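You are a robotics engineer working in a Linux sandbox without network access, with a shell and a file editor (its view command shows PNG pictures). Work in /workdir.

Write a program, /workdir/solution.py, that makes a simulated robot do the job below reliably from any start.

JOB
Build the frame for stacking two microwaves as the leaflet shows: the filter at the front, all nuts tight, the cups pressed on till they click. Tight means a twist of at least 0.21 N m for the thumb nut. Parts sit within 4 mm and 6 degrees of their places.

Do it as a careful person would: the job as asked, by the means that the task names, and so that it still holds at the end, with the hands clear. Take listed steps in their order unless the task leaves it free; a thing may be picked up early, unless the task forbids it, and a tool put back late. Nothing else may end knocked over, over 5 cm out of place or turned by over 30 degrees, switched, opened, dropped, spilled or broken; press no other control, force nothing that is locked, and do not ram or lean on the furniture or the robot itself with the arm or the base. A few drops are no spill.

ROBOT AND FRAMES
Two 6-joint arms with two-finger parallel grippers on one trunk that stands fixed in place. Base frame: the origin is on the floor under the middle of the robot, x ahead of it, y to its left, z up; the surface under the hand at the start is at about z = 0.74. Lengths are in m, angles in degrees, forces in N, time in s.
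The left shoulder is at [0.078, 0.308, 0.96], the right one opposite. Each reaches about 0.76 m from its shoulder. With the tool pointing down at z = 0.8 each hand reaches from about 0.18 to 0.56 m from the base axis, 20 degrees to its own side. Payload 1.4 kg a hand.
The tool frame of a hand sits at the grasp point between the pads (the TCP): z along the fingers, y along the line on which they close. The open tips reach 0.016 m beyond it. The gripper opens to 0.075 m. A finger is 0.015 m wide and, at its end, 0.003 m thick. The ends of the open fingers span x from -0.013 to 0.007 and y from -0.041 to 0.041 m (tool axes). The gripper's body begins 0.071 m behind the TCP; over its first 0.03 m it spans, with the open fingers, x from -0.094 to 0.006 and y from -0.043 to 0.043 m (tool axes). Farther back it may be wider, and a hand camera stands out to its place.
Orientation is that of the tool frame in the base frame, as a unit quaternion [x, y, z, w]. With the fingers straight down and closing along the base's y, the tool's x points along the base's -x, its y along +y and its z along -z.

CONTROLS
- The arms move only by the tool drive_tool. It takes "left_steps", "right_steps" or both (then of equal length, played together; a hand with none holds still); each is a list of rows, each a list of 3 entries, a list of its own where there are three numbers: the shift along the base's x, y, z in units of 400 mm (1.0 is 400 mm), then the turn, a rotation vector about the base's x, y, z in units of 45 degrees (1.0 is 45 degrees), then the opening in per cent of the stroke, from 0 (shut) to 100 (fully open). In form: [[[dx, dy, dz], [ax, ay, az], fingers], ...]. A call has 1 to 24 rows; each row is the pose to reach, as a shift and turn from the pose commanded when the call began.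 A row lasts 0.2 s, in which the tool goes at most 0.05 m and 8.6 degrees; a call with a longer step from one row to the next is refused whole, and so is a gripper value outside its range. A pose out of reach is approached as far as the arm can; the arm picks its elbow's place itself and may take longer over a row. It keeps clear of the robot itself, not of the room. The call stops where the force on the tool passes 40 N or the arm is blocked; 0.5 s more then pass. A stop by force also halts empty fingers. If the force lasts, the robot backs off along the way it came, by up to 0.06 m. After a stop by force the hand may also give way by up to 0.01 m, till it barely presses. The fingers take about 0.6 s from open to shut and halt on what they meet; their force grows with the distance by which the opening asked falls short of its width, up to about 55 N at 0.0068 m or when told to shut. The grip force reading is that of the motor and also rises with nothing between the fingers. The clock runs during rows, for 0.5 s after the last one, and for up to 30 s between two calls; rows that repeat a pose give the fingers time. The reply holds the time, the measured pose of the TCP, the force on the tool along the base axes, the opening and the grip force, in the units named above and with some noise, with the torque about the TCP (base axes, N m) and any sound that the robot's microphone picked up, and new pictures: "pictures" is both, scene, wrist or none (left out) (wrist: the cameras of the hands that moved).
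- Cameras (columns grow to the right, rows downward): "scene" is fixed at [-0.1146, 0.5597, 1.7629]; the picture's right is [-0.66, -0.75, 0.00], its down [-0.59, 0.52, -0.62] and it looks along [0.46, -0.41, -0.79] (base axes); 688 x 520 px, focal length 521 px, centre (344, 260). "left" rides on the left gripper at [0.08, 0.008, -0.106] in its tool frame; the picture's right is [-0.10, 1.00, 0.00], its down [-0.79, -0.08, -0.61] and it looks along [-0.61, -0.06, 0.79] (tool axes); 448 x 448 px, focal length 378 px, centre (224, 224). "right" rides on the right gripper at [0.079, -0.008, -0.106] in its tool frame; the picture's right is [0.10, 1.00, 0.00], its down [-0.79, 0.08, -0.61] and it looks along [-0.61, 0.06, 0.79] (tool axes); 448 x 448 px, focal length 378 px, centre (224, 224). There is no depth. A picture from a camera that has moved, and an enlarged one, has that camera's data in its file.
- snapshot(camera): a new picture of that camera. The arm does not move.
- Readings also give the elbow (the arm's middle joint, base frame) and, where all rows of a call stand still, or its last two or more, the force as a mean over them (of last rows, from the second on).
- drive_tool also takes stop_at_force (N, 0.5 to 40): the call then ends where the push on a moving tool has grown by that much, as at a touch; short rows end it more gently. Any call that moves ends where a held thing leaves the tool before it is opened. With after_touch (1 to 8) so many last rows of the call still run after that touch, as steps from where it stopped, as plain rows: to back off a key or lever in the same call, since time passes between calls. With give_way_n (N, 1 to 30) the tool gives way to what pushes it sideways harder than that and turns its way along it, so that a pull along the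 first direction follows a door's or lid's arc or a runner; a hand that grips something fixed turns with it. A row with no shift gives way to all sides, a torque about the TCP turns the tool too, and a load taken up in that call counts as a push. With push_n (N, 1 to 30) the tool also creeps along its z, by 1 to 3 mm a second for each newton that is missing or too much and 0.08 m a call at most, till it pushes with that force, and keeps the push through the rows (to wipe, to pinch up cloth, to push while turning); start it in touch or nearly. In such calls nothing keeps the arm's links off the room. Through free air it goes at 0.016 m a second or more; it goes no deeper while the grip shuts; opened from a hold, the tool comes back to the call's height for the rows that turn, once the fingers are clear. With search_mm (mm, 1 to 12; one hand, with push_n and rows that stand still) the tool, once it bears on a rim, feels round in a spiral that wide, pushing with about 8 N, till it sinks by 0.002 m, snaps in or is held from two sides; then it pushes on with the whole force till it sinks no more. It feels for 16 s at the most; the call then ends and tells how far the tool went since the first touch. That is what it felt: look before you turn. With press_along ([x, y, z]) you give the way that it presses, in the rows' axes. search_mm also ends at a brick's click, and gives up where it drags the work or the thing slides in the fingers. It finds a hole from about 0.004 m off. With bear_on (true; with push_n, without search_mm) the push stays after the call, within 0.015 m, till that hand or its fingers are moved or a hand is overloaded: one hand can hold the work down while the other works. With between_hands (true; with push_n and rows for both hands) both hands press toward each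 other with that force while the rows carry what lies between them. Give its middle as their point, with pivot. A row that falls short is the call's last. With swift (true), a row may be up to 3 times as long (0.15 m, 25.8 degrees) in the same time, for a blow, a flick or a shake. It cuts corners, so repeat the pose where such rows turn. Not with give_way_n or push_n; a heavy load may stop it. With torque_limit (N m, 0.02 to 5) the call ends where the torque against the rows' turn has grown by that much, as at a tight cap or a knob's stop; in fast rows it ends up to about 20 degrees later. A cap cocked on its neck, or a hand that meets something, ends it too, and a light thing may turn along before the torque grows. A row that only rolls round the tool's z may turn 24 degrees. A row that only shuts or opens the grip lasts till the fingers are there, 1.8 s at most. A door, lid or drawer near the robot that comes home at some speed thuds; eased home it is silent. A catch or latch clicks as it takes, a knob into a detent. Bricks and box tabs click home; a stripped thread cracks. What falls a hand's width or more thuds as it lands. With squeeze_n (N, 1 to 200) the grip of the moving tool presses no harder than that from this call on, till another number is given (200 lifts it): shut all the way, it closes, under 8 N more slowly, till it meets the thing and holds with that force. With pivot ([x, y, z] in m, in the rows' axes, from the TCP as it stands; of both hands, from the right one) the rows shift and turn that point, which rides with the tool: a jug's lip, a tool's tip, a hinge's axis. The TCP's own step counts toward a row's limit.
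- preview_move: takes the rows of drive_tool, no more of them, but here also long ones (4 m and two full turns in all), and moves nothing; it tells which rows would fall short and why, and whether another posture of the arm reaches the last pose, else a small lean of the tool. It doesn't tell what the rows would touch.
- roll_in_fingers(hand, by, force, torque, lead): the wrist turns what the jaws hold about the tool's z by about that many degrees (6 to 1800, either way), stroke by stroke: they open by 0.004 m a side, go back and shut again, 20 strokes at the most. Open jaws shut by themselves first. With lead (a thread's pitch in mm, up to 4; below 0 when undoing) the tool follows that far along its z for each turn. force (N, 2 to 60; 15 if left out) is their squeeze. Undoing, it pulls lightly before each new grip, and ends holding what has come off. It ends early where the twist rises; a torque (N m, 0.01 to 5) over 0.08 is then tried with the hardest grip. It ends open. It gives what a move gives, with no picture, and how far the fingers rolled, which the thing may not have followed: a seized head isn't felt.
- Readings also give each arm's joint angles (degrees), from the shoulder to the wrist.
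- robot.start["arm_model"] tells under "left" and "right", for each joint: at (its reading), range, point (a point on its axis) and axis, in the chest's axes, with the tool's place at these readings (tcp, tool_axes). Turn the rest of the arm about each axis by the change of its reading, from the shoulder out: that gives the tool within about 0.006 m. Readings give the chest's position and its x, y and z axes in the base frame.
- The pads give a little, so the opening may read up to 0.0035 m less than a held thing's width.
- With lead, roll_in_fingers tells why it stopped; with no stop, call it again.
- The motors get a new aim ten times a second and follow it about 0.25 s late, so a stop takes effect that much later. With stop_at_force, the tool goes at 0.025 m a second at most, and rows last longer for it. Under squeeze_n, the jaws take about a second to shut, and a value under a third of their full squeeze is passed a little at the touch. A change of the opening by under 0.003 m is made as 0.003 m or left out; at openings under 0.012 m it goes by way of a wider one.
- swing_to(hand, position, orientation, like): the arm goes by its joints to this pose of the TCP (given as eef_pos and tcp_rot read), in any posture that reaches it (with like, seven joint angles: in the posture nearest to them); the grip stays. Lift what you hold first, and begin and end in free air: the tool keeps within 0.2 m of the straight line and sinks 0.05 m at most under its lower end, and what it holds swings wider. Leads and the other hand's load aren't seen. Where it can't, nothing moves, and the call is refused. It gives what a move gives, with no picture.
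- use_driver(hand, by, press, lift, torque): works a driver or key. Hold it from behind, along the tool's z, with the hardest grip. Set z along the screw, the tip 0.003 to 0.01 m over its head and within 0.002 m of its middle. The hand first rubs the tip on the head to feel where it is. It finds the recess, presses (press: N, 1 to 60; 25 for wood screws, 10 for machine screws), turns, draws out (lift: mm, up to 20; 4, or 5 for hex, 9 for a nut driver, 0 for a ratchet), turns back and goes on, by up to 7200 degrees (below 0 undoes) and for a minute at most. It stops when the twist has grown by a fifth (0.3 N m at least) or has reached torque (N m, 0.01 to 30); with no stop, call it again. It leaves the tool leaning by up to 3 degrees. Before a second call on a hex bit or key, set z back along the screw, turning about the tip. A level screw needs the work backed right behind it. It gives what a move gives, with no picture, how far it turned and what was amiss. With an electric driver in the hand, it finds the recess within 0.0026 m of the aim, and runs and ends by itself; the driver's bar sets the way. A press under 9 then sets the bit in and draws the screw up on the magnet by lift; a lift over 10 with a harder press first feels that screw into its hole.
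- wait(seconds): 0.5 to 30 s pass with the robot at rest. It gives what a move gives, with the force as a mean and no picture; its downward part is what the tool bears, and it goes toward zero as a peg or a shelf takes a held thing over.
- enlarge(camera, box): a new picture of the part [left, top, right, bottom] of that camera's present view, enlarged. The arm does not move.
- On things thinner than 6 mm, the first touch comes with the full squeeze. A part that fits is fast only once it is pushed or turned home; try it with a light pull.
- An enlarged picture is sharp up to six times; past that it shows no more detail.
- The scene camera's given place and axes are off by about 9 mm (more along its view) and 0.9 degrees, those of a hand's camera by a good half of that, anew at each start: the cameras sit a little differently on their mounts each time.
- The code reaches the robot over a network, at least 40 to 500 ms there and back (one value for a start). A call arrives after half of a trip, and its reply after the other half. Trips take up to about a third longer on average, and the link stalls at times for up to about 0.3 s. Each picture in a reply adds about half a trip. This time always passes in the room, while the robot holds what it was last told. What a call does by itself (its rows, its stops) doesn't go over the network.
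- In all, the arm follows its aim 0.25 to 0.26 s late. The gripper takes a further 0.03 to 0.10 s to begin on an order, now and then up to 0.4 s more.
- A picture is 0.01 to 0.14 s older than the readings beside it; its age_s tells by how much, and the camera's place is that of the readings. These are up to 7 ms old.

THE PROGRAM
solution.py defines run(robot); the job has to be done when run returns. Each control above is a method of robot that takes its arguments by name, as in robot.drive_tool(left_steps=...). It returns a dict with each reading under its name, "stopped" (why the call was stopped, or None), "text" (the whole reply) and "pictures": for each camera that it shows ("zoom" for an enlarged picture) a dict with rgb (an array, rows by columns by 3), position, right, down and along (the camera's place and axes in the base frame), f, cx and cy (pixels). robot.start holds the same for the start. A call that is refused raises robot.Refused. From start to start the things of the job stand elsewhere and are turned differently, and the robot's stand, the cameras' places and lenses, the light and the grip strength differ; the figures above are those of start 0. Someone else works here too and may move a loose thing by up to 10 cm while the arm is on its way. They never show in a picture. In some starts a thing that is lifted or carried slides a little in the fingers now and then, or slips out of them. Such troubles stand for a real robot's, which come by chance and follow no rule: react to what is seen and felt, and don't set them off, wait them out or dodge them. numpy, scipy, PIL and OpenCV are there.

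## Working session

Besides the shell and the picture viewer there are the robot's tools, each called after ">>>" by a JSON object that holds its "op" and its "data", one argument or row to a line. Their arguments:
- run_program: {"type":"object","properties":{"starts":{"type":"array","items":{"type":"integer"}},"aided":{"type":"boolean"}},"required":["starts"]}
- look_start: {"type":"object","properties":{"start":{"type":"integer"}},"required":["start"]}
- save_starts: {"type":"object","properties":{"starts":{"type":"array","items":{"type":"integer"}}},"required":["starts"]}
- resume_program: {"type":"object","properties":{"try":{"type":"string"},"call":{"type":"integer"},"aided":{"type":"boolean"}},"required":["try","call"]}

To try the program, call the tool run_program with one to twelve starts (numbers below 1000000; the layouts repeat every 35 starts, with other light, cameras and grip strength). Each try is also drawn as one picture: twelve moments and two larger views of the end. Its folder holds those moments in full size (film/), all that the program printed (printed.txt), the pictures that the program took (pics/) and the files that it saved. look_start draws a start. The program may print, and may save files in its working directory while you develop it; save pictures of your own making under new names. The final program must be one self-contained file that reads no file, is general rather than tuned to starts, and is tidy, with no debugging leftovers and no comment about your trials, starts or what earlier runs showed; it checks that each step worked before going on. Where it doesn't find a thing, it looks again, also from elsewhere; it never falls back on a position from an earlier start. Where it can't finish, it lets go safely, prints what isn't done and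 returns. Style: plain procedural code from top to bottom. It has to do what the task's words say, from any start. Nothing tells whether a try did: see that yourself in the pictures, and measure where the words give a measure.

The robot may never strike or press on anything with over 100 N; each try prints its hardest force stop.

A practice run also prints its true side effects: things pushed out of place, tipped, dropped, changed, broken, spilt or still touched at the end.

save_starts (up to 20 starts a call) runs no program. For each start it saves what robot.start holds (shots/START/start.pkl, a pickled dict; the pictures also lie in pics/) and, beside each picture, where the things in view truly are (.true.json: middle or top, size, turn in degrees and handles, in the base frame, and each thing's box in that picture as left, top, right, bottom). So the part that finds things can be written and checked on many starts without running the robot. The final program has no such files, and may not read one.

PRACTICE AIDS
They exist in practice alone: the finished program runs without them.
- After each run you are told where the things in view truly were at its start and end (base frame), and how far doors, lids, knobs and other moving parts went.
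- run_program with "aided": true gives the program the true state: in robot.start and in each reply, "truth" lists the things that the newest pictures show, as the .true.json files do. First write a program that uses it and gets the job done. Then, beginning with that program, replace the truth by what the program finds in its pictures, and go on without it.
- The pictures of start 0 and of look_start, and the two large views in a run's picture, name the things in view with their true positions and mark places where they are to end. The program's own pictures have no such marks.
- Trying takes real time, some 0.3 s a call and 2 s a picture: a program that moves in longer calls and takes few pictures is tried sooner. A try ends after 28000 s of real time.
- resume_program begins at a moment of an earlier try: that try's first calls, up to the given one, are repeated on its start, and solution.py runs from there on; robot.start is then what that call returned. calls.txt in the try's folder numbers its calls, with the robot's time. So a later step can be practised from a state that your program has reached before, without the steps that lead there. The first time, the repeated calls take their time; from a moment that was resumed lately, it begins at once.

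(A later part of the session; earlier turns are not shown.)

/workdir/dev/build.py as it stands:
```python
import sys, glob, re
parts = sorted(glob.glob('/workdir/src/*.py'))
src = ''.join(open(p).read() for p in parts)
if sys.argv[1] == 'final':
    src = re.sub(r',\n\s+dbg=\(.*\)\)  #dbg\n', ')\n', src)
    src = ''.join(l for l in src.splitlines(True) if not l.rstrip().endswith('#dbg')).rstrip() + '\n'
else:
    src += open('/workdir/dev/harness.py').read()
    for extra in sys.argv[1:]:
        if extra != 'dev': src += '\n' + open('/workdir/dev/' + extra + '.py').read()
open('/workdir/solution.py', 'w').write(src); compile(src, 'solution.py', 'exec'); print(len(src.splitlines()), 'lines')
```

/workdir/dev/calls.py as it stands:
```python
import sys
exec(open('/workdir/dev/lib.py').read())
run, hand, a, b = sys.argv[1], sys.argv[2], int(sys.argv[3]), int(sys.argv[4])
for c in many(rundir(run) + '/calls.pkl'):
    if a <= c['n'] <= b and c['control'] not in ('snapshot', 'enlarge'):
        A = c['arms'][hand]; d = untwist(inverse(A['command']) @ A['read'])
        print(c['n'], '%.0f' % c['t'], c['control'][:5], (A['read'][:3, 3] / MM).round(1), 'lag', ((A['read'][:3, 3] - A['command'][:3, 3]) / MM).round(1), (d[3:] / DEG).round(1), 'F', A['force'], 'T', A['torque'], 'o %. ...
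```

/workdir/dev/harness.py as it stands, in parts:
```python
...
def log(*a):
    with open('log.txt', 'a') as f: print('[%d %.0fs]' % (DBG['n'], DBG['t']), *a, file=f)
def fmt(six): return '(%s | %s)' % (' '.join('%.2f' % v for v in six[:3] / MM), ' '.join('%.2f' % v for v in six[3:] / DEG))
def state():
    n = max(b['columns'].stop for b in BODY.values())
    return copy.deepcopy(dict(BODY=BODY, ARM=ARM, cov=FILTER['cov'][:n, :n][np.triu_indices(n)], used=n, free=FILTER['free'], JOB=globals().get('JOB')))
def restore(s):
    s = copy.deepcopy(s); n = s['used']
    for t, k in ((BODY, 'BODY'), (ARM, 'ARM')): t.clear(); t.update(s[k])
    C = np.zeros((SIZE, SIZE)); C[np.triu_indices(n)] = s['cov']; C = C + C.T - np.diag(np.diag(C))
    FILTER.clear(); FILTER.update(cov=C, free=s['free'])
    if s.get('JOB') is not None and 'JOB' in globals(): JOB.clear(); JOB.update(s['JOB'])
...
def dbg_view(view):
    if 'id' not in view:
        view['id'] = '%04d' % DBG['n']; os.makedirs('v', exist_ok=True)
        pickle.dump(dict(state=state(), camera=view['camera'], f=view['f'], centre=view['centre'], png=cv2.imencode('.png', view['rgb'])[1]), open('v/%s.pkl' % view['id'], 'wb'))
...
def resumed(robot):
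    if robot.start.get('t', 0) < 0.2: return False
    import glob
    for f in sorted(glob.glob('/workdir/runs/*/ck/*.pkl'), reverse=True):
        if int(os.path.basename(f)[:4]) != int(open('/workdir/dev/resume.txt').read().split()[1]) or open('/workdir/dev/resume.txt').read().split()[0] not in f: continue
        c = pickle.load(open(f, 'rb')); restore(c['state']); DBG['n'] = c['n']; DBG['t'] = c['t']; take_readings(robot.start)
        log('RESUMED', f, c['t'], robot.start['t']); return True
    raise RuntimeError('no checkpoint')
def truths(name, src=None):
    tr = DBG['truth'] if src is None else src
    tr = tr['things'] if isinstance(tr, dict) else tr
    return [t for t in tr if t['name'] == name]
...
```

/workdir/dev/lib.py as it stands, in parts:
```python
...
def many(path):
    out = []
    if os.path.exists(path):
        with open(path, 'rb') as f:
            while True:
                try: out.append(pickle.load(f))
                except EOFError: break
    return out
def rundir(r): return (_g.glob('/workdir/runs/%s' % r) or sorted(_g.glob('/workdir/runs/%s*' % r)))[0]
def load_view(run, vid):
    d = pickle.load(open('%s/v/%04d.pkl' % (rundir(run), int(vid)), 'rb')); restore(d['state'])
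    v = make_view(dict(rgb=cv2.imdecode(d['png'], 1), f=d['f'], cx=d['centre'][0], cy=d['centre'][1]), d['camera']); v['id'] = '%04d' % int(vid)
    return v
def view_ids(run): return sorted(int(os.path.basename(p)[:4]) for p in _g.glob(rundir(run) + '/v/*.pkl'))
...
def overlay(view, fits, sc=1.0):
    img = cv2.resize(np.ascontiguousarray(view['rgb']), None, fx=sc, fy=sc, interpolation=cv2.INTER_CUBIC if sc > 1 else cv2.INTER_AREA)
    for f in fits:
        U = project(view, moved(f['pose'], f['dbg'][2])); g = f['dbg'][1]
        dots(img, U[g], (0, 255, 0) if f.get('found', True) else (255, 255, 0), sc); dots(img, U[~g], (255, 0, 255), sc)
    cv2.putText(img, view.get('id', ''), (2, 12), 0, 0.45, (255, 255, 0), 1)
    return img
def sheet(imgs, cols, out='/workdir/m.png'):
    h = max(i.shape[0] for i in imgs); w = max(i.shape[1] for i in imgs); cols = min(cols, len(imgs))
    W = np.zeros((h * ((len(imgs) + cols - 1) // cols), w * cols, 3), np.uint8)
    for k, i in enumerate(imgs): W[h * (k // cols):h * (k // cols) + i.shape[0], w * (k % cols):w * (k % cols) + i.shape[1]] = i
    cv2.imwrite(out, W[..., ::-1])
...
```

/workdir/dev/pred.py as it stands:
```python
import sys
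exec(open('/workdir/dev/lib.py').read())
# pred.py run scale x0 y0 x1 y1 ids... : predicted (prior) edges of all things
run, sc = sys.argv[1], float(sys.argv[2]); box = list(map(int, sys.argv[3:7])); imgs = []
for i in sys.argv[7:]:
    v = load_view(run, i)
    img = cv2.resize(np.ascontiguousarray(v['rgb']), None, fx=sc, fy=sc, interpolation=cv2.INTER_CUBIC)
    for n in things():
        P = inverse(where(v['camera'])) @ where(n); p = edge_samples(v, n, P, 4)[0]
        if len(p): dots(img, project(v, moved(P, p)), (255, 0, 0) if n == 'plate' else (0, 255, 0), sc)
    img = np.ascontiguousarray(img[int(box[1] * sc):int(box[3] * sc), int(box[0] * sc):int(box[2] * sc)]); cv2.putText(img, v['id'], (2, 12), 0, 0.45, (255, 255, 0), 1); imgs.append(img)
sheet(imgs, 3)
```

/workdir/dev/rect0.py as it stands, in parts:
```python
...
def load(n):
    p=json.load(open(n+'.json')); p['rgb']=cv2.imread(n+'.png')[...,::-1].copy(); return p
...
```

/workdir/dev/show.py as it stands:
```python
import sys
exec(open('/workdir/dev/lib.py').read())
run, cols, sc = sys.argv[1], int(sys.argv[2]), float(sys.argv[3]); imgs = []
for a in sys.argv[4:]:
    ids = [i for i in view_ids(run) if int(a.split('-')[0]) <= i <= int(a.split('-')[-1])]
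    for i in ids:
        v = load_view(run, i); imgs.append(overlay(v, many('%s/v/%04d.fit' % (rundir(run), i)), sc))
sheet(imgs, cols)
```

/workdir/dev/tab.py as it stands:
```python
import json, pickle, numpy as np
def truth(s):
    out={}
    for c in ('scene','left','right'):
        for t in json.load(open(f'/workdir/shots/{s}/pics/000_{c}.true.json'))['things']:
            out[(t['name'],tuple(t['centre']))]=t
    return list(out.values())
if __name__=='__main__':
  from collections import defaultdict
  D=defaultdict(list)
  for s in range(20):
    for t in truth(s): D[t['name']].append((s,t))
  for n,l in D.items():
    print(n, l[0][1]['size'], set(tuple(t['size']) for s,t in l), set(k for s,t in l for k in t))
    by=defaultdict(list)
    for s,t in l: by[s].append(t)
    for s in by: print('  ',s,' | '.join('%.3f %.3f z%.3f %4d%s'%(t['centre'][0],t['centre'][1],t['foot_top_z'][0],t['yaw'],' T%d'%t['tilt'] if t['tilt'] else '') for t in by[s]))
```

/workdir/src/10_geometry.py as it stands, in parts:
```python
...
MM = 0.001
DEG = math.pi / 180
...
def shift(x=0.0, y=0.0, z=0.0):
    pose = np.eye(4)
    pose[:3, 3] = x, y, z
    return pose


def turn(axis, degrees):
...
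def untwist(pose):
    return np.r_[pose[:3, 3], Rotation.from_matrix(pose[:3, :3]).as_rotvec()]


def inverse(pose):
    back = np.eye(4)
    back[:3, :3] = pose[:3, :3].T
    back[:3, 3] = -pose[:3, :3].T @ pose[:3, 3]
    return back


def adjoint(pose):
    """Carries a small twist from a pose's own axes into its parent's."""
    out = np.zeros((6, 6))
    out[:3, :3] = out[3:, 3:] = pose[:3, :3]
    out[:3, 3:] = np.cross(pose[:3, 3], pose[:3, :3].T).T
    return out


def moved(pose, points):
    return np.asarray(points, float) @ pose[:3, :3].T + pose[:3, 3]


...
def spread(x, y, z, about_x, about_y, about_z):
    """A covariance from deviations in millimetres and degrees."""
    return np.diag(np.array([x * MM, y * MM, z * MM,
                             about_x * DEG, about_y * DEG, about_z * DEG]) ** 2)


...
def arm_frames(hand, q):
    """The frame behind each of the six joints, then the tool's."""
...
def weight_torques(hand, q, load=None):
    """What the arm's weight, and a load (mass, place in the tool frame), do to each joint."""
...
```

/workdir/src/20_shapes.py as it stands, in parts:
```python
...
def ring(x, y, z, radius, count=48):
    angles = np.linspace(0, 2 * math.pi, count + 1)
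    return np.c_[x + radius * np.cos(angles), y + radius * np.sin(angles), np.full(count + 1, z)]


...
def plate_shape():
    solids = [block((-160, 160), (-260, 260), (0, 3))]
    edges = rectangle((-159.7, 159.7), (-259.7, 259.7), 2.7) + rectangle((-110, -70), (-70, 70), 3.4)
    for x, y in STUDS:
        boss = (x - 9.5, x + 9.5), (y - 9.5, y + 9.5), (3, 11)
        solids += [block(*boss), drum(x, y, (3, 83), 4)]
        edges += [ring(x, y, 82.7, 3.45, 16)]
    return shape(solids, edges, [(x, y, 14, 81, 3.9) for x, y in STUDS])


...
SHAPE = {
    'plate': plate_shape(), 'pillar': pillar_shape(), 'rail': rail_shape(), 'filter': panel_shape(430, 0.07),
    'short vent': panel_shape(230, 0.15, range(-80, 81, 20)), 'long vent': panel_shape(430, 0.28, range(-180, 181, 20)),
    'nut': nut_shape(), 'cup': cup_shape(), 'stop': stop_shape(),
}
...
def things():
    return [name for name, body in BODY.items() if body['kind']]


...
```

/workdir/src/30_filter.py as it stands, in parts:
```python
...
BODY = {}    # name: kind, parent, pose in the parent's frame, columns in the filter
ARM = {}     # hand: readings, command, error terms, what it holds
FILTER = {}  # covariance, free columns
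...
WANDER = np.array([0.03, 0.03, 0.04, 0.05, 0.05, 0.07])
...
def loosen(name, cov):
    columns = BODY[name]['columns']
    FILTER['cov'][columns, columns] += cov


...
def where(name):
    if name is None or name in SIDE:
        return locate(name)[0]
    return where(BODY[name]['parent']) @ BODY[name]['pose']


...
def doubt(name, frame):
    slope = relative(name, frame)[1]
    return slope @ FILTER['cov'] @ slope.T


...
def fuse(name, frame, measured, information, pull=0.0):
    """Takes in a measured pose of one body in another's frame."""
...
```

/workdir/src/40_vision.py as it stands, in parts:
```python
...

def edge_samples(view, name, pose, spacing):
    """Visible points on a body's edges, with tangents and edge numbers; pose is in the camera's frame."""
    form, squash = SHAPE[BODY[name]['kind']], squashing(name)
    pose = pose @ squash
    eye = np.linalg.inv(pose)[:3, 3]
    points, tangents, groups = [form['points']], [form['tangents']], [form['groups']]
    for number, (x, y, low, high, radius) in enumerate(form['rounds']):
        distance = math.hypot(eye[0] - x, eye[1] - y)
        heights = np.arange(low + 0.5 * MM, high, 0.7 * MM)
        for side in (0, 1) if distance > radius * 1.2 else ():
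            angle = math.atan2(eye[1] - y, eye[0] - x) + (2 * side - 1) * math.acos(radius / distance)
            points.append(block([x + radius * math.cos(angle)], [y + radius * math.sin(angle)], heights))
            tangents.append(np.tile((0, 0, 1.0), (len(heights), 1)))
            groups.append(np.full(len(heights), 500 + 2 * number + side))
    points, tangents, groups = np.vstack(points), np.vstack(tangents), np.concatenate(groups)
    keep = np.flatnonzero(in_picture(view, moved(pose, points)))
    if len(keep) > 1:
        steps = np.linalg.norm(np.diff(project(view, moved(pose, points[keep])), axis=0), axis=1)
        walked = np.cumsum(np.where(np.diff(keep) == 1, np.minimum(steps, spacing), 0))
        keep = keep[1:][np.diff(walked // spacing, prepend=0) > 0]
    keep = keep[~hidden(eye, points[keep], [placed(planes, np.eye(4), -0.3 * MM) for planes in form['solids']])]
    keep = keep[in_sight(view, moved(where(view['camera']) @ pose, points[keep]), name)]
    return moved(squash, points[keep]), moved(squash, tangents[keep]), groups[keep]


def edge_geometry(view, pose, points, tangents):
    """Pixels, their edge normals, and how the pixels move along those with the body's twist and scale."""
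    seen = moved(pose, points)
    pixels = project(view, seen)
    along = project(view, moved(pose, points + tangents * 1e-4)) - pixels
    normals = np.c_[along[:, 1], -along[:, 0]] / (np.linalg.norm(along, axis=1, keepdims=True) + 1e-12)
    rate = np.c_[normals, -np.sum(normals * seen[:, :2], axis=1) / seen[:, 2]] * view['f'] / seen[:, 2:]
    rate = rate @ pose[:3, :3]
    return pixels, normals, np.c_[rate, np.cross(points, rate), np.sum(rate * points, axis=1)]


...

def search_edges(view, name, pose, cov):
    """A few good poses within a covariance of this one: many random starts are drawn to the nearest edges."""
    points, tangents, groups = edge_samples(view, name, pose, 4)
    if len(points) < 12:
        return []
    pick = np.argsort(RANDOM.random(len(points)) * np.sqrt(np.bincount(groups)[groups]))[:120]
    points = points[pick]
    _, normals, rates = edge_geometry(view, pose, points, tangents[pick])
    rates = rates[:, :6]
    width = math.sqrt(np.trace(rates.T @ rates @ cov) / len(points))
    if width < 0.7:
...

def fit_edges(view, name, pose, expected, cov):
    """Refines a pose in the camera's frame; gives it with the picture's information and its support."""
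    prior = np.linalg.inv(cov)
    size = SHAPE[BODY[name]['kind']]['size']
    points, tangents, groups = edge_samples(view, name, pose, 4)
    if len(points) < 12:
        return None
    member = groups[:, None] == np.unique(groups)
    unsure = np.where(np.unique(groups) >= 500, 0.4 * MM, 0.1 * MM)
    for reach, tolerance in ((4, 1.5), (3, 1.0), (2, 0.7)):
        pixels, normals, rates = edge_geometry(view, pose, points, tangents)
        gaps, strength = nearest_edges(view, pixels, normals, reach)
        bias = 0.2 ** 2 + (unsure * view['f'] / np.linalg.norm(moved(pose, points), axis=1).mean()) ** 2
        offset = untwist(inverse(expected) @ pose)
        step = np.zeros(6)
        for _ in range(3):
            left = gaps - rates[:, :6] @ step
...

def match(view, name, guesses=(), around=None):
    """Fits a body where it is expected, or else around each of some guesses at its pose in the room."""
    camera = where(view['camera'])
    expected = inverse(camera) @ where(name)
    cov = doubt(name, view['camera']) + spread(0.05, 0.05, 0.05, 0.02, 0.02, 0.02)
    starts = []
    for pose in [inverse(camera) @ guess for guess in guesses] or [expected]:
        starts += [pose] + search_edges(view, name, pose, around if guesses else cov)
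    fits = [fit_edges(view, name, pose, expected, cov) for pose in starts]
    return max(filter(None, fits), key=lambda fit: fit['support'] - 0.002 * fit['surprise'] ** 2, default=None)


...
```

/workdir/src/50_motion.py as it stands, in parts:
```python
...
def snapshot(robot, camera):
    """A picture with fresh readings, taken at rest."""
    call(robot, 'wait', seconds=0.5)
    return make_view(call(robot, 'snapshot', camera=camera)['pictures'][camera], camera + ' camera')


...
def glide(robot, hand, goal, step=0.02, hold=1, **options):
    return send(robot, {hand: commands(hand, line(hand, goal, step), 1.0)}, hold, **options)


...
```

View /workdir/m.png

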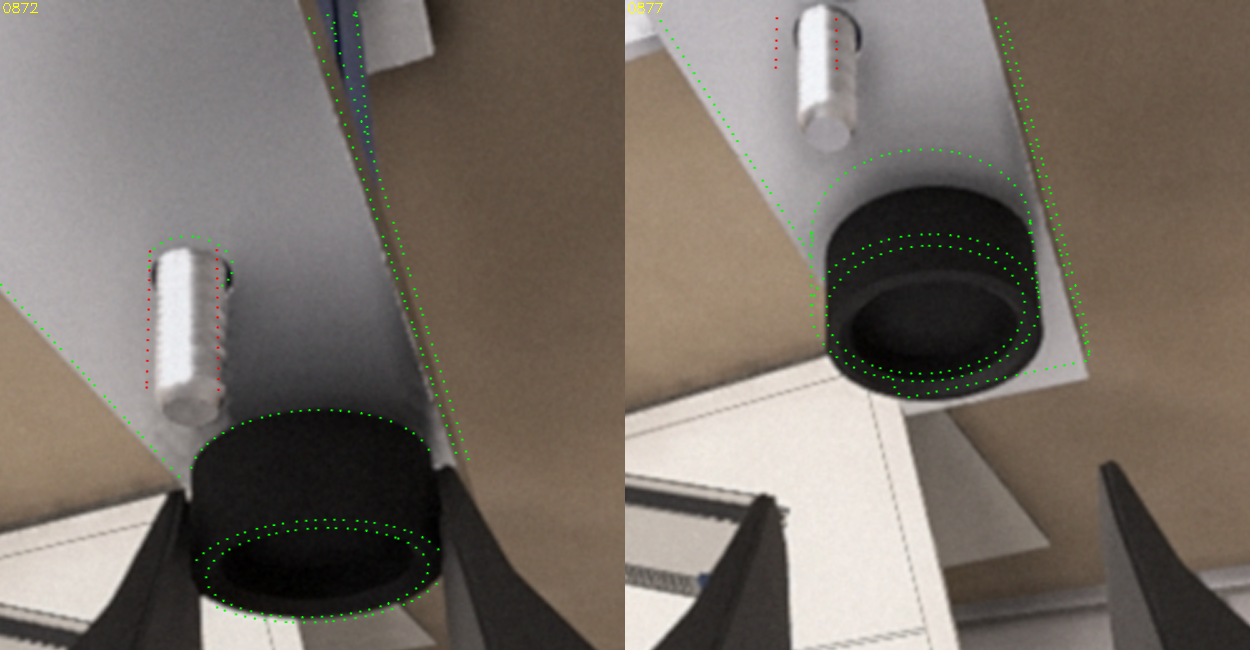

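```bash
cd /workdir && python3 - <<'EOF'
import re
p='src/40_vision.py'; s=open(p).read()
s=s.replace('''def edge_samples(view, name, pose, spacing):
    """Visible points on a body's edges, with tangents and edge numbers; pose is in the camera's frame."""''','''def own_samples(view, name, pose, spacing=4):
    """Visible points on a body's edges, with tangents and edge numbers; pose is in the camera's frame."""''')
s=s.replace('''def edge_geometry(''','''def edge_samples(view, names, pose):
    """The samples of some bodies that move as one, in the frame of the first."""
    samples = []
    for number, name in enumerate(names):
        own = inverse(where(names[0])) @ where(name)
        points, tangents, groups = own_samples(view, name, pose @ own)
        samples.append((moved(own, points), tangents @ own[:3, :3].T, groups + 1000 * number))
    return [np.concatenate(column) for column in zip(*samples)]


def edge_geometry(''')
s=s.replace("def search_edges(view, name, pose, cov):","def search_edges(view, names, pose, cov):").replace("points, tangents, groups = edge_samples(view, name, pose, 4)","points, tangents, groups = edge_samples(view, names, pose)")
s=s.replace("def fit_edges(view, name, pose, expected, cov):","def fit_edges(view, names, pose, expected, cov):").replace("size = SHAPE[BODY[name]['kind']]['size']","size = SHAPE[BODY[names[0]]['kind']]['size']")
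s=s.replace("unsure = np.where(np.unique(groups) >= 500, 0.4 * MM, 0.1 * MM)","unsure = np.where(np.unique(groups) >= 500, 0.4 * MM, 0.1 * MM)")
s=s.replace('''def match(view, name, guesses=(), around=None):
    """Fits a body where it is expected, or else around each of some guesses at its pose in the room."""''','''def match(view, name, guesses=(), around=None, riders=()):
    """Fits a body, with its riders, where it is expected or else around each of some guesses at its pose in the room."""''')
s=s.replace("search_edges(view, name, pose, around if guesses else cov)","search_edges(view, [name, *riders], pose, around if guesses else cov)").replace("fit_edges(view, name, pose, expected, cov) for pose in starts","fit_edges(view, [name, *riders], pose, expected, cov) for pose in starts")
open(p,'w').write(s)
p='src/20_shapes.py'; s=open(p).read()
s=s.replace("edges += [ring(x, y, 82.7, 3.45, 16)]","edges += [ring(x, y, 82.8, 3.45, 16)]")
open(p,'w').write(s)
EOF
sed -i 's/edge_samples(v, n, P, 4)/own_samples(v, n, P)/' dev/pred.py
cat > dev/t21.py <<'EOF'
import sys
exec(open('/workdir/dev/lib.py').read())
run = sys.argv[1]
for i in view_ids(run)[::int(sys.argv[2])]:
    v = load_view(run, i); hand = v['camera'].split()[0]
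    R = [n for n in things() if BODY[n]['parent'] == 'plate']
    t0 = time.time(); f0 = match(v, 'plate', riders=R); t1 = time.time()
    if not f0 or len(f0['dbg'][1]) < 60: continue
    w = slice(ARM[hand]['columns'].stop - 6, ARM[hand]['columns'].stop)
    FILTER['cov'][w, w] += np.diag((WANDER * 6) ** 2); loosen('plate', spread(1.5, 1.5, 0, 0, 0, 0.3))
    f1 = match(v, 'plate', riders=R); t2 = time.time()
    E = inverse(where(v['camera'])) @ where('plate'); c = f1['dbg'][2].mean(axis=0)
    d = lambda f: ((moved(inverse(E) @ f['pose'], c) - c) / MM).round(1)
    print(i, hand[0], ARM[hand]['q'].round().astype(int), 'n', len(f0['dbg'][1]), 'sup %.2f %.2f sur %.1f %.1f' % (f0['support'], f1['support'], f0['surprise'], f1['surprise']), d(f0), d(f1), '%.1f %.1f' % (t1 - t0, t2 - t1))
EOF
python3 dev/t21.py 031 1; python3 dev/t21.py 025 3
```

```text
803 l [ 12   1 130  40  94  40] n 414 sup 0.79 0.77 sur 1.3 0.8 [0.2 0.  0.3] [0.1 0.1 0.5] 0.4 0.3
807 l [ 13   4 132  35  94  40] n 382 sup 0.80 0.81 sur 1.7 0.7 [-0.2 -0.3 -0.1] [-0.2 -0.5 -0.4] 0.1 0.4
816 l [ 12   6 135  30  94  40] n 359 sup 0.84 0.85 sur 1.5 0.7 [-0.3  0.  -0.4] [-0.1 -0.1 -0.5] 0.1 0.3
821 l [ 12  -1 126  46  94  40] n 618 sup 0.84 0.88 sur 2.8 1.6 [0.5 0.3 0.5] [-0.1  0.4  1.1] 0.1 0.4
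843 l [ 12  -1 127  44  94  39] n 582 sup 0.78 0.79 sur 3.0 1.9 [-0.1 -0.1  0.4] [-1.2  0.1  1.7] 0.4 0.3
855 l [ 5 67 28 52 85 -7] n 298 sup 0.62 0.85 sur 1.3 3.6 [ 0.1 -0.1 -0. ] [6.1 0.5 0.5] 0.2 0.2
859 l [ 4 67 34 47 85 -6] n 335 sup 0.48 0.78 sur 0.7 3.6 [ 0.1  0.1 -0.1] [ 3.5 -0.5  0.8] 0.2 0.2
872 l [ 4 66 38 42 85 -6] n 309 sup 0.78 0.67 sur 2.6 2.1 [ 0.6 -0.1  0.7] [ 2.4 -0.2 -1.1] 0.2 0.2
877 l [ 4 68 25 54 85 -6] n 365 sup 0.31 0.81 sur 1.0 2.7 [-0.1  0.2 -0.1] [ 7.1 -0.5  1.7] 0.2 0.2
480 l [-6 27 86 75 89 -2] n 509 sup 0.80 0.81 sur 1.5 1.9 [ 0.1 -0.3  0.2] [-0.1 -0.1  0.6] 0.1 0.4
493 l [-3 42 80 48 88 -5] n 454 sup 0.89 0.89 sur 3.0 1.2 [ 0.6 -0.3  0.6] [ 0.4 -0.2  0.9] 0.2 0.2
502 r [ 54  44  54  53  81 -20] n 586 sup 0.85 0.84 sur 2.4 2.1 [ 0.1 -0.5  0.2] [-0.1 -0.6  0.5] 0.2 0.2
512 r [ 54  43  54  53  81 -20] n 519 sup 0.85 0.83 sur 1.2 1.6 [ 0.  -0.1  0. ] [ 0.   0.1 -0.1] 0.1 0.3
525 r [-2 25 83 77 91 -3] n 562 sup 0.82 0.82 sur 1.0 0.5 [ 0.1 -0.2 -0.1] [ 0.1 -0.2 -0.1] 0.1 0.2
538 r [-1 48 71 52 91  0] n 396 sup 0.85 0.87 sur 1.6 1.6 [0.1 0.  0.5] [-0.3 -0.4  1.1] 0.2 0.2
547 l [ 52  38  60  53  78 -20] n 568 sup 0.90 0.92 sur 2.5 1.1 [0.7 0.7 0.3] [0.5 1.1 0.7] 0.1 0.3
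562 l [ 52  37  60  53  78 -20] n 504 sup 0.86 0.88 sur 3.1 0.7 [-0.3 -0.1  0.1] [-0.7 -0.6  0.1] 0.1 0.2
573 l [ 52  37  60  53  78 -20] n 582 sup 0.89 0.89 sur 2.3 0.6 [0.1 0.1 0.1] [0.1 0.4 0.2] 0.1 0.3
```

```bash
cd /workdir && cat > dev/t22.py <<'EOF'
import sys
exec(open('/workdir/dev/lib.py').read())
for c in many(rundir('031') + '/calls.pkl'):
    if 853 <= c['n'] <= 877 and c['n'] not in range(860,870):
        A = c['arms']['left']; r = untwist(inverse(arm_frames('left', A['q'])[6]) @ A['read'])
        print(c['n'], '%.1f' % c['t'], c['control'][:5], A['q'], (A['read'][:3, 3] / MM).round(1), fmt(r), weight_torques('left', A['q']).round(2))
for i in (855, 859, 872, 877):
    v = load_view('031', i); hand = 'left'
    R = [n for n in things() if BODY[n]['parent'] == 'plate']
    if i == 855: print(ARM[hand]['terms'].round(3)); print(np.sqrt(np.diag(FILTER['cov'])[:18]).round(3))
    w = slice(ARM[hand]['columns'].stop - 6, ARM[hand]['columns'].stop)
    FILTER['cov'][w, w] += np.diag((WANDER * 10) ** 2); loosen('plate', spread(3, 3, 0, 0, 0, 0.3))
    f = match(v, 'plate', riders=R); fuse('plate', v['camera'], f['pose'], f['information'], f['pull']); f = match(v, 'plate', riders=R)
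    v = load_view('031', i)
    cam = where('plate') @ inverse(f['pose']); print(i, f['support'], fmt(untwist(inverse(where(v['camera'])) @ cam)), ((cam - where(v['camera']))[:3, 3] / MM).round(1))
    v['fits'] = [f]; IM = globals().setdefault('IM', []); IM.append(overlay(v, [f], 1.6)[:480])
sheet(IM, 2)
EOF
python3 dev/t22.py
```

```text
853 1415.3 drive [ 4.6 67.1 28.  51.8 84.9 -6.9] [664.2 241.7 875. ] (0.51 -0.15 0.52 | -0.01 0.05 -0.07) [ 0.   13.36  5.84  0.83  0.04 -0.  ]
854 1416.4 wait [ 4.6 67.3 27.5 52.3 84.9 -6.9] [663.7 241.8 875.6] (0.15 -0.08 0.19 | -0.01 0.07 -0.06) [ 0.   13.36  5.83  0.82  0.04  0.  ]
856 1418.6 drive [ 4.2 69.2 30.5 49.9 85.6 -6.2] [659.8 248.2 841.8] (0.49 0.26 0.31 | -0.06 0.09 -0.04) [ 0.   13.45  5.83  0.77  0.03  0.  ]
857 1420.0 drive [ 4.2 67.  34.1 47.2 85.3 -6. ] [661.5 247.  846.9] (0.52 0.22 0.47 | -0.03 0.07 -0.07) [ 0.   13.37  5.86  0.8   0.04  0.  ]
858 1421.0 wait [ 4.2 67.1 34.2 47.2 85.3 -6. ] [661.4 247.  846.7] (-0.63 0.26 -0.48 | -0.05 -0.13 -0.05) [ 0.   13.38  5.86  0.79  0.04 -0.  ]
870 1446.6 drive [ 4.3 66.5 38.4 42.3 85.3 -6.3] [665.4 245.2 834.5] (-0.09 -0.41 0.32 | -0.05 -0.03 0.01) [ 0.   13.37  5.89  0.82  0.04  0.  ]
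871 1447.7 wait [ 4.3 66.5 38.4 42.3 85.3 -6.3] [665.3 245.2 834.5] (-0.01 -0.43 0.26 | -0.05 -0.03 0.01) [ 0.   13.37  5.89  0.82  0.04  0.  ]
873 1449.5 drive [ 4.3 66.4 38.6 42.2 85.3 -6.3] [665.1 245.9 834.7] (-0.00 0.24 -0.01 | -0.05 -0.03 0.01) [ 0.   13.37  5.89  0.82  0.04  0.  ]
874 1450.7 drive [ 4.3 66.4 38.5 42.2 85.3 -6.3] [665.3 246.  834.8] (0.46 0.33 0.29 | -0.04 0.06 0.00) [ 0.   13.37  5.9   0.82  0.04  0.  ]
875 1452.3 drive [ 4.2 67.9 25.4 53.5 85.3 -6.3] [665.6 246.2 880.3] (-0.39 -0.43 0.19 | 0.02 0.00 0.08) [ 0.   13.38  5.82  0.83  0.04  0.  ]
876 1453.4 wait [ 4.2 67.9 24.8 53.7 85.3 -6.3] [666.2 246.4 883.2] (0.24 -0.26 0.20 | 0.03 0.07 0.06) [ 0.   13.38  5.82  0.84  0.04 -0.  ]
[ 0.325  0.471  0.202  2.697  1.756  1.637  0.059 -0.003  0.201  0.747  0.266 -0.106  0.    -0.     0.    -0.    -0.    -0.   ]
[0.312 0.132 0.115 0.066 0.029 0.18  0.006 0.022 0.071 0.171 0.038 0.005 0.03  0.03  0.04  0.05  0.05  0.07 ]
855 0.8352941176470589 (-1.84 -2.89 -5.27 | -0.10 -0.18 -0.11) [-6.3 -0.1 -0.6]
859 0.7023809523809523 (-0.50 -1.54 -3.79 | -0.06 0.08 0.01) [-4.1  0.6  0.2]
872 0.8125 (0.51 -1.42 -1.34 | -0.28 -0.33 -0.30) [-1.6  1.  -0.7]
877 0.8799019607843137 (-1.57 -5.69 -7.60 | -0.84 0.01 0.01) [-9.3  1.1 -2.3]
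```

View /workdir/m.png

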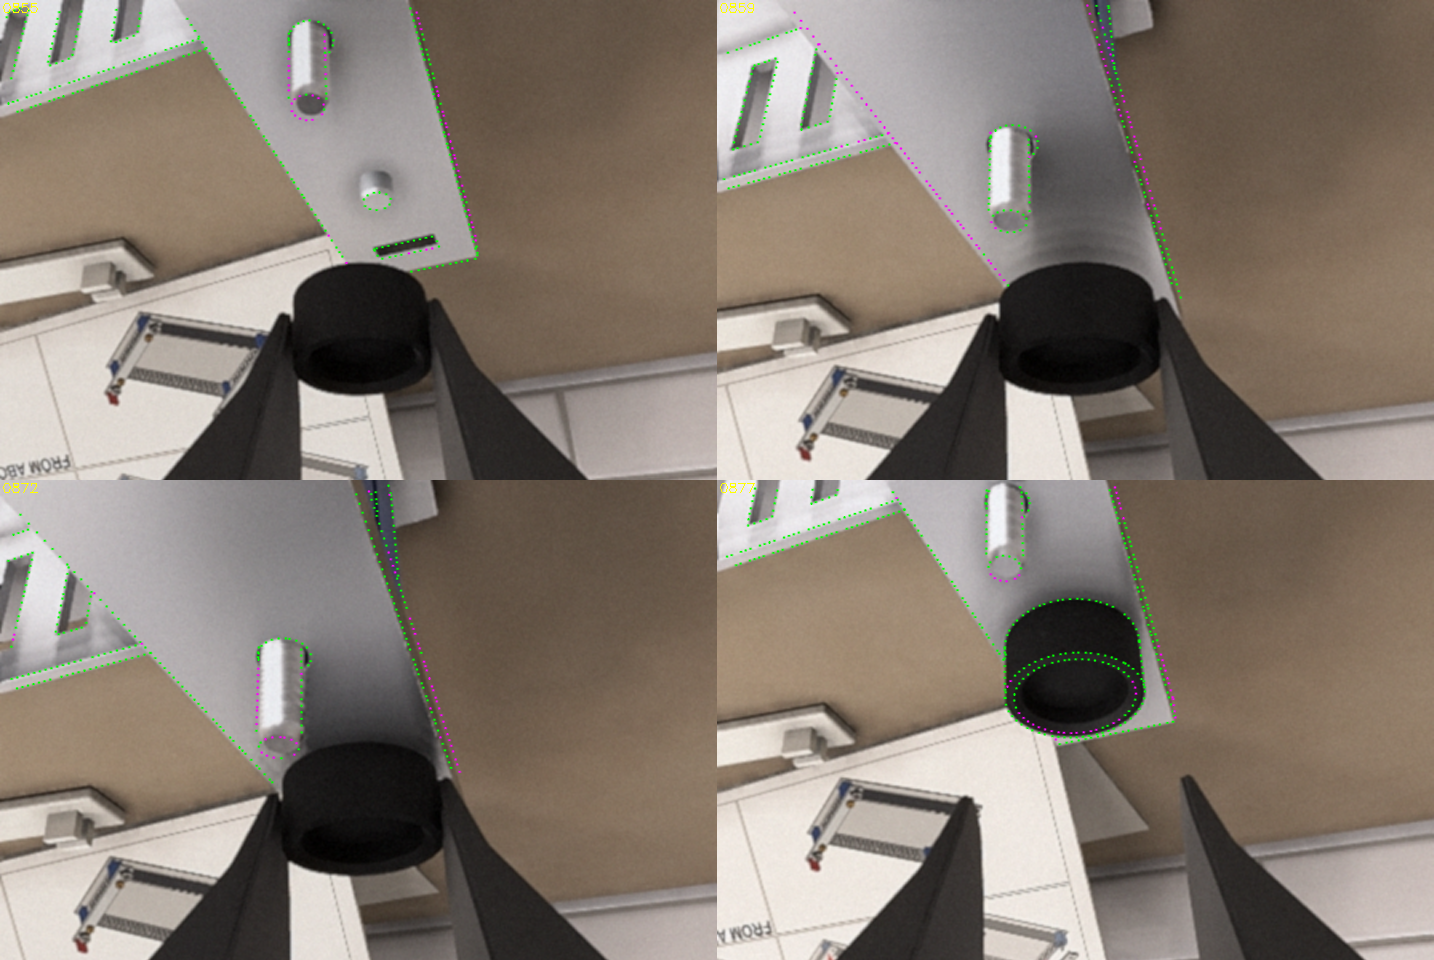

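```bash
cd /workdir && cat > dev/t23.py <<'EOF'
import sys
exec(open('/workdir/dev/lib.py').read())
for i in (855, 859, 872, 877):
    v = load_view('031', i); hand = 'left'
    R = [n for n in things() if BODY[n]['parent'] == 'plate' and n != 'cup 4']
    cam0 = where(v['camera']); P = where('plate')
    best = None
    for k in range(4):
        v = load_view('031', i)
        loosen('left camera', spread(6, 6, 6, 1.5, 1.5, 1.5))
        f = match(v, 'plate', riders=R)
        cov = doubt('plate', 'left camera') * 4
        for _ in range(3): f = fit_edges(v, ['plate'] + R, f['pose'], f['pose'], cov)
        if not best or f['support'] > best['support']: best = f
    f = best; cam = P @ inverse(f['pose']); A = adjoint(f['pose']); C = A @ np.linalg.inv(f['information'] + np.linalg.inv(cov)) @ A.T
    print(i, '%.2f' % f['support'], ((cam - cam0)[:3, 3] / MM).round(1), (untwist(cam @ inverse(cam0))[3:] / DEG).round(2), 'sd', fmt(np.sqrt(np.diag(C))))
EOF
python3 dev/t23.py; ls runs/031*/pics | tail -5; sed -n '875,877p' runs/031*/calls.txt | cut -c1-300; python3 - <<'EOF'
import pickle
f=open(__import__('glob').glob('/workdir/runs/031*/calls.pkl')[0],'rb')
while True:
    c=pickle.load(f)
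    if c['n']==875: print(c['text']); break
EOF
```

```text
855 0.82 [-6.1  0.3 -0.9] [-0.37 -0.07 -0.14] sd (0.31 0.28 0.27 | 0.08 0.07 0.09)
859 0.80 [-4.9  1.   0.2] [ 0.08 -0.35 -0.03] sd (0.31 0.35 0.63 | 0.18 0.12 0.10)
872 0.79 [-3.6  0.9  0.7] [-0.17 -0.57 -0.08] sd (0.28 0.33 0.59 | 0.18 0.12 0.10)
877 0.89 [-9.5  0.2  0. ] [ 0.2  -0.37  0.25] sd (0.34 0.43 0.50 | 0.15 0.09 0.10)
931_left.png
944_left.json
944_left.png
950_left.json
950_left.png
875 1452.3 s drive_tool
876 1453.4 s wait
877 1453.5 s snapshot
t: 1452.3
left_eef_pos: [0.6656, 0.2462, 0.8803]
left_tcp_rot: [0.1, 0.952, -0.034, 0.286]
left_contact_force: [-7.6, 0.7, -0.4]
left_wrist_torque: [-0.01, -0.07, 0.01]
left_opening: 0.0514
left_gripper_force: 0.0
left_joint angles: [4.2, 67.9, 0.0, 25.4, 53.5, 85.3, -6.3]
left_elbow: [0.324, 0.28, 1.0591]
right_eef_pos: [0.2624, -0.4498, 1.0864]
right_tcp_rot: [0.276, 0.929, -0.088, 0.229]
right_contact_force: [0.5, 0.7, 0.6]
right_wrist_torque: [0.0, -0.03, -0.01]
right_opening: 0.0569
right_gripper_force: 0.0
right_joint angles: [-35.4, -16.1, 0.0, 95.3, 72.4, 91.0, -2.5]
right_elbow: [0.017, -0.2688, 1.2139]
left joints allow a turn about the tool's z of: [110.0, -120.0]
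chest position: [0.0, 0.0, 0.96]
chest axes: [[1.0, 0.0, 0.0], [0.0, 1.0, 0.0], [0.0, 0.0, 1.0]]
```

```bash
cd /workdir && cat > dev/t23.py <<'EOF'
import sys
exec(open('/workdir/dev/lib.py').read())
for run in sys.argv[1:]:
  for i in view_ids(run):
    v = load_view(run, i); hand = v['camera'].split()[0]
    if ARM[hand]['q'][2] > 52: continue
    R = [n for n in things() if BODY[n]['parent'] == 'plate']
    cam0 = where(v['camera']); P = where('plate')
    loosen(v['camera'], spread(4, 4, 4, .7, .7, .7))
    f = match(v, 'plate', riders=R)
    if not f or f['count'] < 80: continue
    cov = doubt('plate', v['camera']) * 4
    for _ in range(3): f = fit_edges(v, ['plate'] + R, f['pose'], f['pose'], cov)
    cam = P @ inverse(f['pose']); A = adjoint(f['pose']); C = A @ np.linalg.inv(f['information'] + np.linalg.inv(cov)) @ A.T
    print(run, i, hand[0], ARM[hand]['q'].round().astype(int), '%.2f' % f['support'], ((cam - cam0)[:3, 3] / MM).round(1), (untwist(cam @ inverse(cam0))[3:] / DEG).round(1), 'sd %.1f' % (np.sqrt(np.diag(C))[:3].max() / MM))
EOF
python3 dev/t23.py 023 024 022_start0 022_start7 | head -60
```

```text
024 219 r [11 51 48 56 90 -3] 0.95 [ 0.4 -2.   0.5] [-0.3 -0.1 -0. ] sd 1.5
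024 243 l [10 50 32 81 88 -2] 0.97 [ 1.5 -0.8  1.5] [-0.1  0.3  0.3] sd 1.8
024 249 l [10 50 32 81 88 -2] 0.97 [ 1.4 -0.3  1.1] [-0.   0.4  0.2] sd 2.0
024 258 l [10 50 32 81 88 -2] 0.98 [1.1 0.3 1.7] [0.  0.3 0.1] sd 2.0
024 264 l [10 50 32 81 88 -2] 0.81 [ 2.3 -1.5  4.7] [0.3 1.  0.2] sd 1.0
024 499 r [ 40  60  40  34  75 -18] 0.79 [ 4.5 -2.2 -1.4] [0.6 0.5 0.8] sd 0.9
```

```bash
cd /workdir && cat > dev/e18.py <<'EOF'
def run(robot):
    resumed(robot); hand = 'left'
    base = where(hand)
    def probe(tag):
        v = snapshot(robot, hand); dbg_view(v); keep = state()
        R = [n for n in things() if BODY[n]['parent'] == 'plate']
        cam0 = where(v['camera']); P = where('plate')
        loosen(v['camera'], spread(6, 6, 6, .7, .7, .7))
        f = max((match(v, 'plate', riders=R) for _ in range(2)), key=lambda f: f['support']); cov = doubt('plate', v['camera']) * 4
        for _ in range(3): f = fit_edges(v, ['plate'] + R, f['pose'], f['pose'], cov)
        cam = P @ inverse(f['pose']); restore(keep)
        log(tag, ARM[hand]['q'], '%.2f' % f['support'], ((cam - cam0)[:3, 3] / MM).round(1), (untwist(cam @ inverse(cam0))[3:] / DEG).round(1), ARM[hand]['force'], [t['centre'] for t in truths('stacking plate') + truths('foot cup')])
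    probe('start')
    for z in (15, 30, 45, 30, 15):
        glide(robot, hand, shift(z=z * MM) @ base, 0.006); probe('z%d' % z)
    for x in (-20, -40, -80):
        glide(robot, hand, shift(x * MM, 0, 0.04) @ base, 0.006); probe('x%d' % x)
    c = base[:3, 3]
    for t in (10, 20):
        glide(robot, hand, shift(0, 0, 0.04) @ shift(*c) @ turn(1, -t) @ shift(*-c) @ base, 0.006); probe('t%d' % t)
EOF
python3 dev/build.py e18 && echo "031_start0 866" > dev/resume.txt && ls -d runs/031*
```

```text
2100 lines
runs/031_start0
```

>>> {"op": "resume_program", "data": {
  "try": "031_start0",
  "call": 866,
  "aided": true
}}

```text
start 0: the program crashed; ended at 1447 s after 8 calls; force stops 0; side effects: stack cup1 is still touched; picture: runs/032_start0/film.png
truly, at the start (base frame, m): stacking plate middle [0.495, 0.01, 0.781], turned -89.0 degrees; air filter middle [0.263, 0.022, 0.772], turned -94.0 degrees; short vent panel middle [0.488, 0.4, 0.772], turned 0.0 degrees; top rail middle [0.497, 0.325, 0.768], turned -90.0 degrees; rear stop middle [0.444, 0.512, 0.772], turned -13.0 degrees; corner pillar middle [0.485, 0.642, 0.765], turned 26.0 degrees; corner pillar middle [0.642, 0.497, 0.765], turned -77.0 degrees; long vent panel middle [0.706, -0.015, 0.772], turned -93.0 degrees; short vent panel middle [0.506, -0.382, 0.772], turned -2.0 degrees; top rail middle [0.518, -0.307, 0.768], turned -92.0 degrees; rear stop middle [0.259, -0.616, 0.764], turned -58.0 degrees; corner pillar middle [0.284, -0.382, 0.765], turned 95.0 degrees; corner pillar middle [0.461, -0.655, 0.765], turned 165.0 degrees; thumb nut middle [0.318, 0.565, 0.755], turned -48.0 degrees; foot cup middle [0.502, 0.556, 0.757], turned -90.0 degrees; thumb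 nut middle [0.394, 0.549, 0.755], turned 10.0 degrees
truly, at the end (base frame, m): stacking plate middle [0.495, 0.01, 0.781], turned -89.0 degrees; air filter middle [0.365, 0.007, 0.768], turned -89.0 degrees; top rail middle [0.503, 0.24, 0.802], turned -88.0 degrees; rear stop middle [0.444, 0.512, 0.772], turned -13.0 degrees; corner pillar middle [0.359, 0.237, 0.769], turned 1.0 degrees; corner pillar middle [0.62, 0.244, 0.769], turned -88.0 degrees; long vent panel middle [0.626, 0.014, 0.768], turned -89.0 degrees; short vent panel middle [0.502, -0.22, 0.768], turned 1.0 degrees; top rail middle [0.513, -0.219, 0.802], turned -89.0 degrees; rear stop middle [0.259, -0.616, 0.764], turned -58.0 degrees; corner pillar middle [0.631, -0.216, 0.769], turned -178.0 degrees; corner pillar middle [0.371, -0.223, 0.769], turned -180.0 degrees; thumb nut middle [0.318, 0.565, 0.755], turned -48.0 degrees; foot cup middle [0.649, 0.246, 0.837], turned -128.0 degrees; thumb nut middle [0.292, -0.533, 0.755], turned -89.0 degrees; foot cup middle [0.464, -0.447, 0.757], turned 10.0 degrees
Traceback (most recent call last):
  File "solution.py", line 2095, in run
    glide(robot, hand, shift(z=z * MM) @ base, 0.006); probe('z%d' % z)
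    ~~~~~^^^^^^^^^^^^^^^^^^^^^^^^^^^^^^^^^^^^^^^^^^^^
  File "solution.py", line 1188, in glide
    return send(robot, {hand: commands(hand, line(hand, goal, step), 1.0)}, hold, **options)
                                             ~~~~^^^^^^^^^^^^^^^^^^
  File "solution.py", line 1183, in line
    raise Setback('a pose is out of reach')
<run_path>.Setback: a pose is out of reach
```

```bash
cd /workdir && cat runs/032*/log.txt | cut -c1-260
```

```text
[866 1439s] RESUMED /workdir/runs/031_start0/ck/0866_cupover.pkl 1439.4 1439.4
[868 1440s] start [ 4.3 66.8 35.2 45.6 85.2 -6.3] 0.78 [-5.2  1.4 -1.4] [-0.7 -0.7  0.4] [ 2.1  0.3 -0.1] [[0.495, 0.01, 0.781], [0.668, 0.245, 0.825], [0.31, 0.235, 0.813]]
[871 1444s] z15 [ 4.3 68.  29.4 50.3 85.2 -6.3] 0.86 [-4.2  0.5  0. ] [-0.2  0.1  0. ] [-6.8  1.2 -1.3] [[0.495, 0.01, 0.781], [0.665, 0.245, 0.84], [0.31, 0.235, 0.813]]
[874 1447s] z30 [ 4.3 70.  24.6 56.1 85.2 -6.3] 0.81 [-11.7  -0.2  -1.4] [ 0.1 -0.1  0.3] [-18.7   1.4  -4. ] [[0.495, 0.01, 0.781], [0.649, 0.246, 0.837], [0.31, 0.235, 0.813]]
```

```bash
cd /workdir && python3 dev/calls.py 032 left 866 880; python3 - <<'EOF'
import pickle,glob
s=pickle.load(open('/workdir/shots/0/start.pkl','rb'))
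print([ (j['at'],j['range']) for j in s['arm_model']['left']['joints']] if 'joints' in s['arm_model']['left'] else s['arm_model']['left'])
EOF
ls runs/032*/film; python3 dev/show.py 032 3 1 868 871 874
```

```text
867 1440 wait [664.2 245.3 845.9] lag [-1.8  0.6 -7.9] [ 0.2  1.1 -0.2] F [ 2.1  0.3 -0.1] T [-0.02, 0.02, 0.04] o 39.4 7.3
869 1443 drive [663.9 245.6 859.8] lag [-0.3  0.7  1.3] [ 0.1 -0.1 -0.1] F [-7.1  1.2 -0.5] T [0.01, -0.03, 0.0] o 39.4 7.0
870 1444 wait [664.  245.5 859.9] lag [-0.2  0.6  1.4] [ 0.1 -0.1 -0.1] F [-6.8  1.2 -1.3] T [0.01, -0.05, 0.0] o 39.4 7.0
872 1446 drive [662.4 245.6 873.4] lag [-1.5  0.6  0. ] [ 0.1  0.3 -0.1] F [-11.8   0.7  -1.2] T [-0.02, -0.06, -0.01] o 39.1 5.3
873 1447 wait [654.4 246.4 859.5] lag [ -9.5   1.4 -13.9] [ 0.4  2.9 -0.3] F [-18.7   1.4  -4. ] T [0.02, -0.02, -0.01] o 39.1 5.7
{'at': [-24.69, 5.46, 0.0, 100.19, 74.49, 90.65, -24.67], 'range': [[-148.0, 173.0], [-88.0, 118.0], [0.0, 0.0], [2.0, 175.0], [-88.0, 88.0], [2.0, 178.0], [-118.0, 118.0]], 'point': [[0.06, 0.3, -0.0409], [0.0782, 0.3083, 0.0], [0.0782, 0.3083, 0.0], [0.101, 0.3188, 0.2628], [0.3301, 0.4241, 0.2545], [0.3658, 0.4406, 0.1804], [0.3296, 0.4244, 0.1452]], 'axis': [[0.0, 0.0, -1.0], [-0.4177, 0.9086, 0.0], [0.0, 0.0, 0.0], [-0.4177, 0.9086, 0.0], [-0.4177, 0.9086, 0.0], [0.9086, 0.4177, -0.0025], [0.0071, -0.0093, 0.9999]], 'slides': [False, False, False, False, False, False, False], 'tcp': [0.2847, 0.4256, 0.0145], 'tool_axes': [[-1.0, -0.0004, 0.0071], [-0.0003, 1.0, 0.0093], [-0.0071, 0.0093, -0.9999]]}
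00_1308s.png
01_1308s.png
02_1308s.png
03_1377s.png
04_1377s.png
05_1377s.png
06_1377s.png
07_1377s.png
08_1377s.png
09_1447s.png
10_1447s.png
11_1447s.png
```

View /workdir/runs/032_start0/film.png

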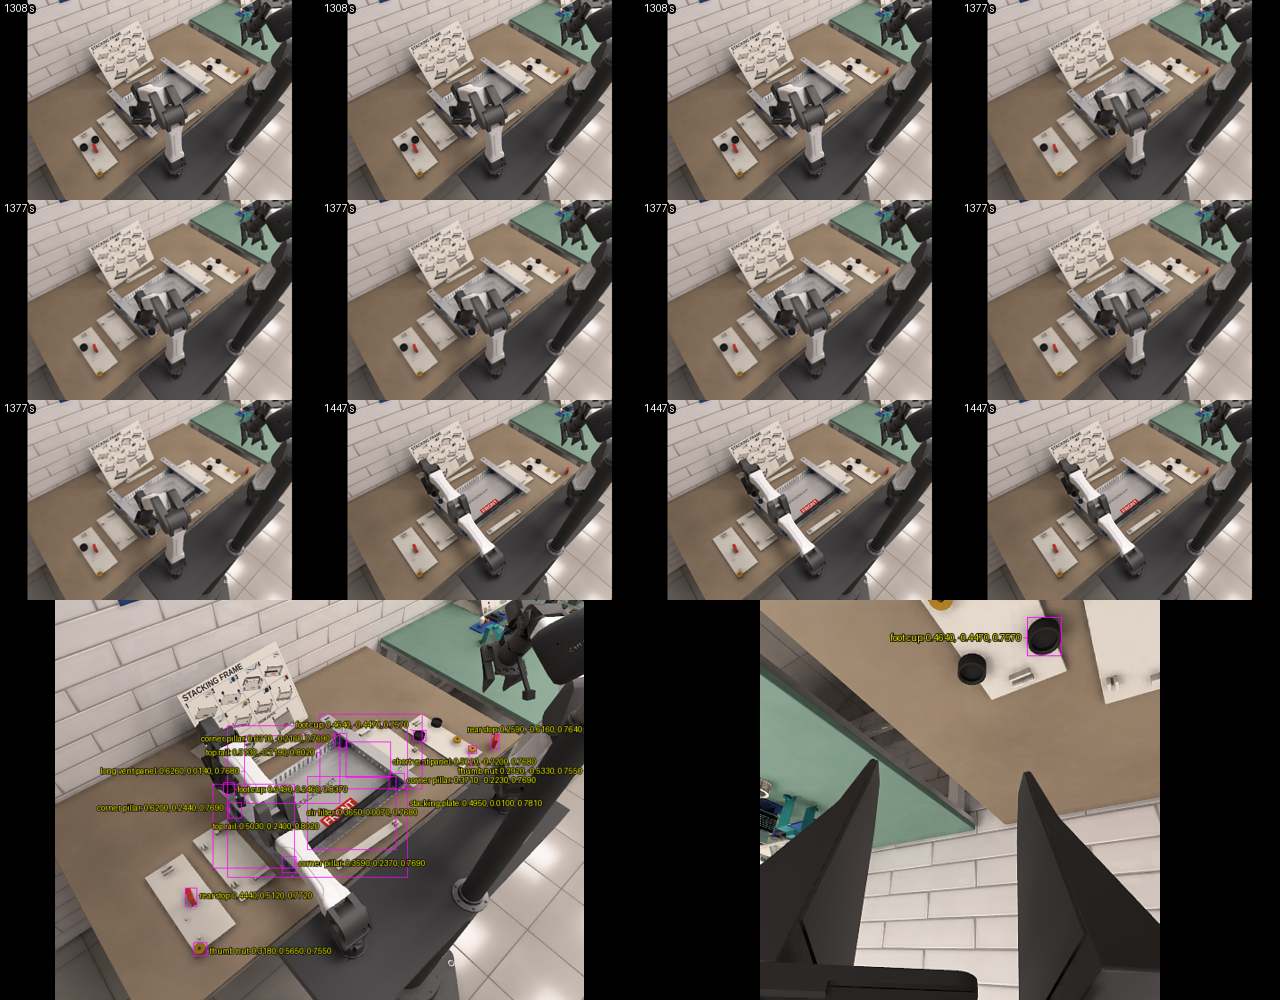

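```bash
cd /workdir && cat > dev/e18.py <<'EOF'
def run(robot):
    resumed(robot); hand = 'left'
    base = where(hand); name = ARM[hand]['held']; c = base[:3, 3]
    def probe(tag):
        v = snapshot(robot, hand)
        T = min((np.array(t['centre']) for t in truths('foot cup')), key=lambda p: np.linalg.norm(p - where(name)[:3, 3]))
        log(tag, ARM[hand]['q'], 'true-model', ((T - where(name)[:3, 3]) / MM).round(1), 'F', ARM[hand]['force'], 'lag', ((ARM[hand]['read'] - ARM[hand]['command'])[:3, 3] / MM).round(1))
    probe('start')
    for t in (0, 15):
        for x in (-120, -60, -30, -15, -5) if t == 0 else (-60, -10, 10, 25):
            for z in (35, 15):
                try: glide(robot, hand, shift(x * MM, 0, (z + (20 if x < -25 else 0)) * MM) @ shift(*c) @ turn(1, -t) @ shift(*-c) @ base, 0.006); probe('t%d x%d z%d' % (t, x, z))
                except Setback: log('skip')
EOF
python3 dev/build.py e18
```

```text
2093 lines
```

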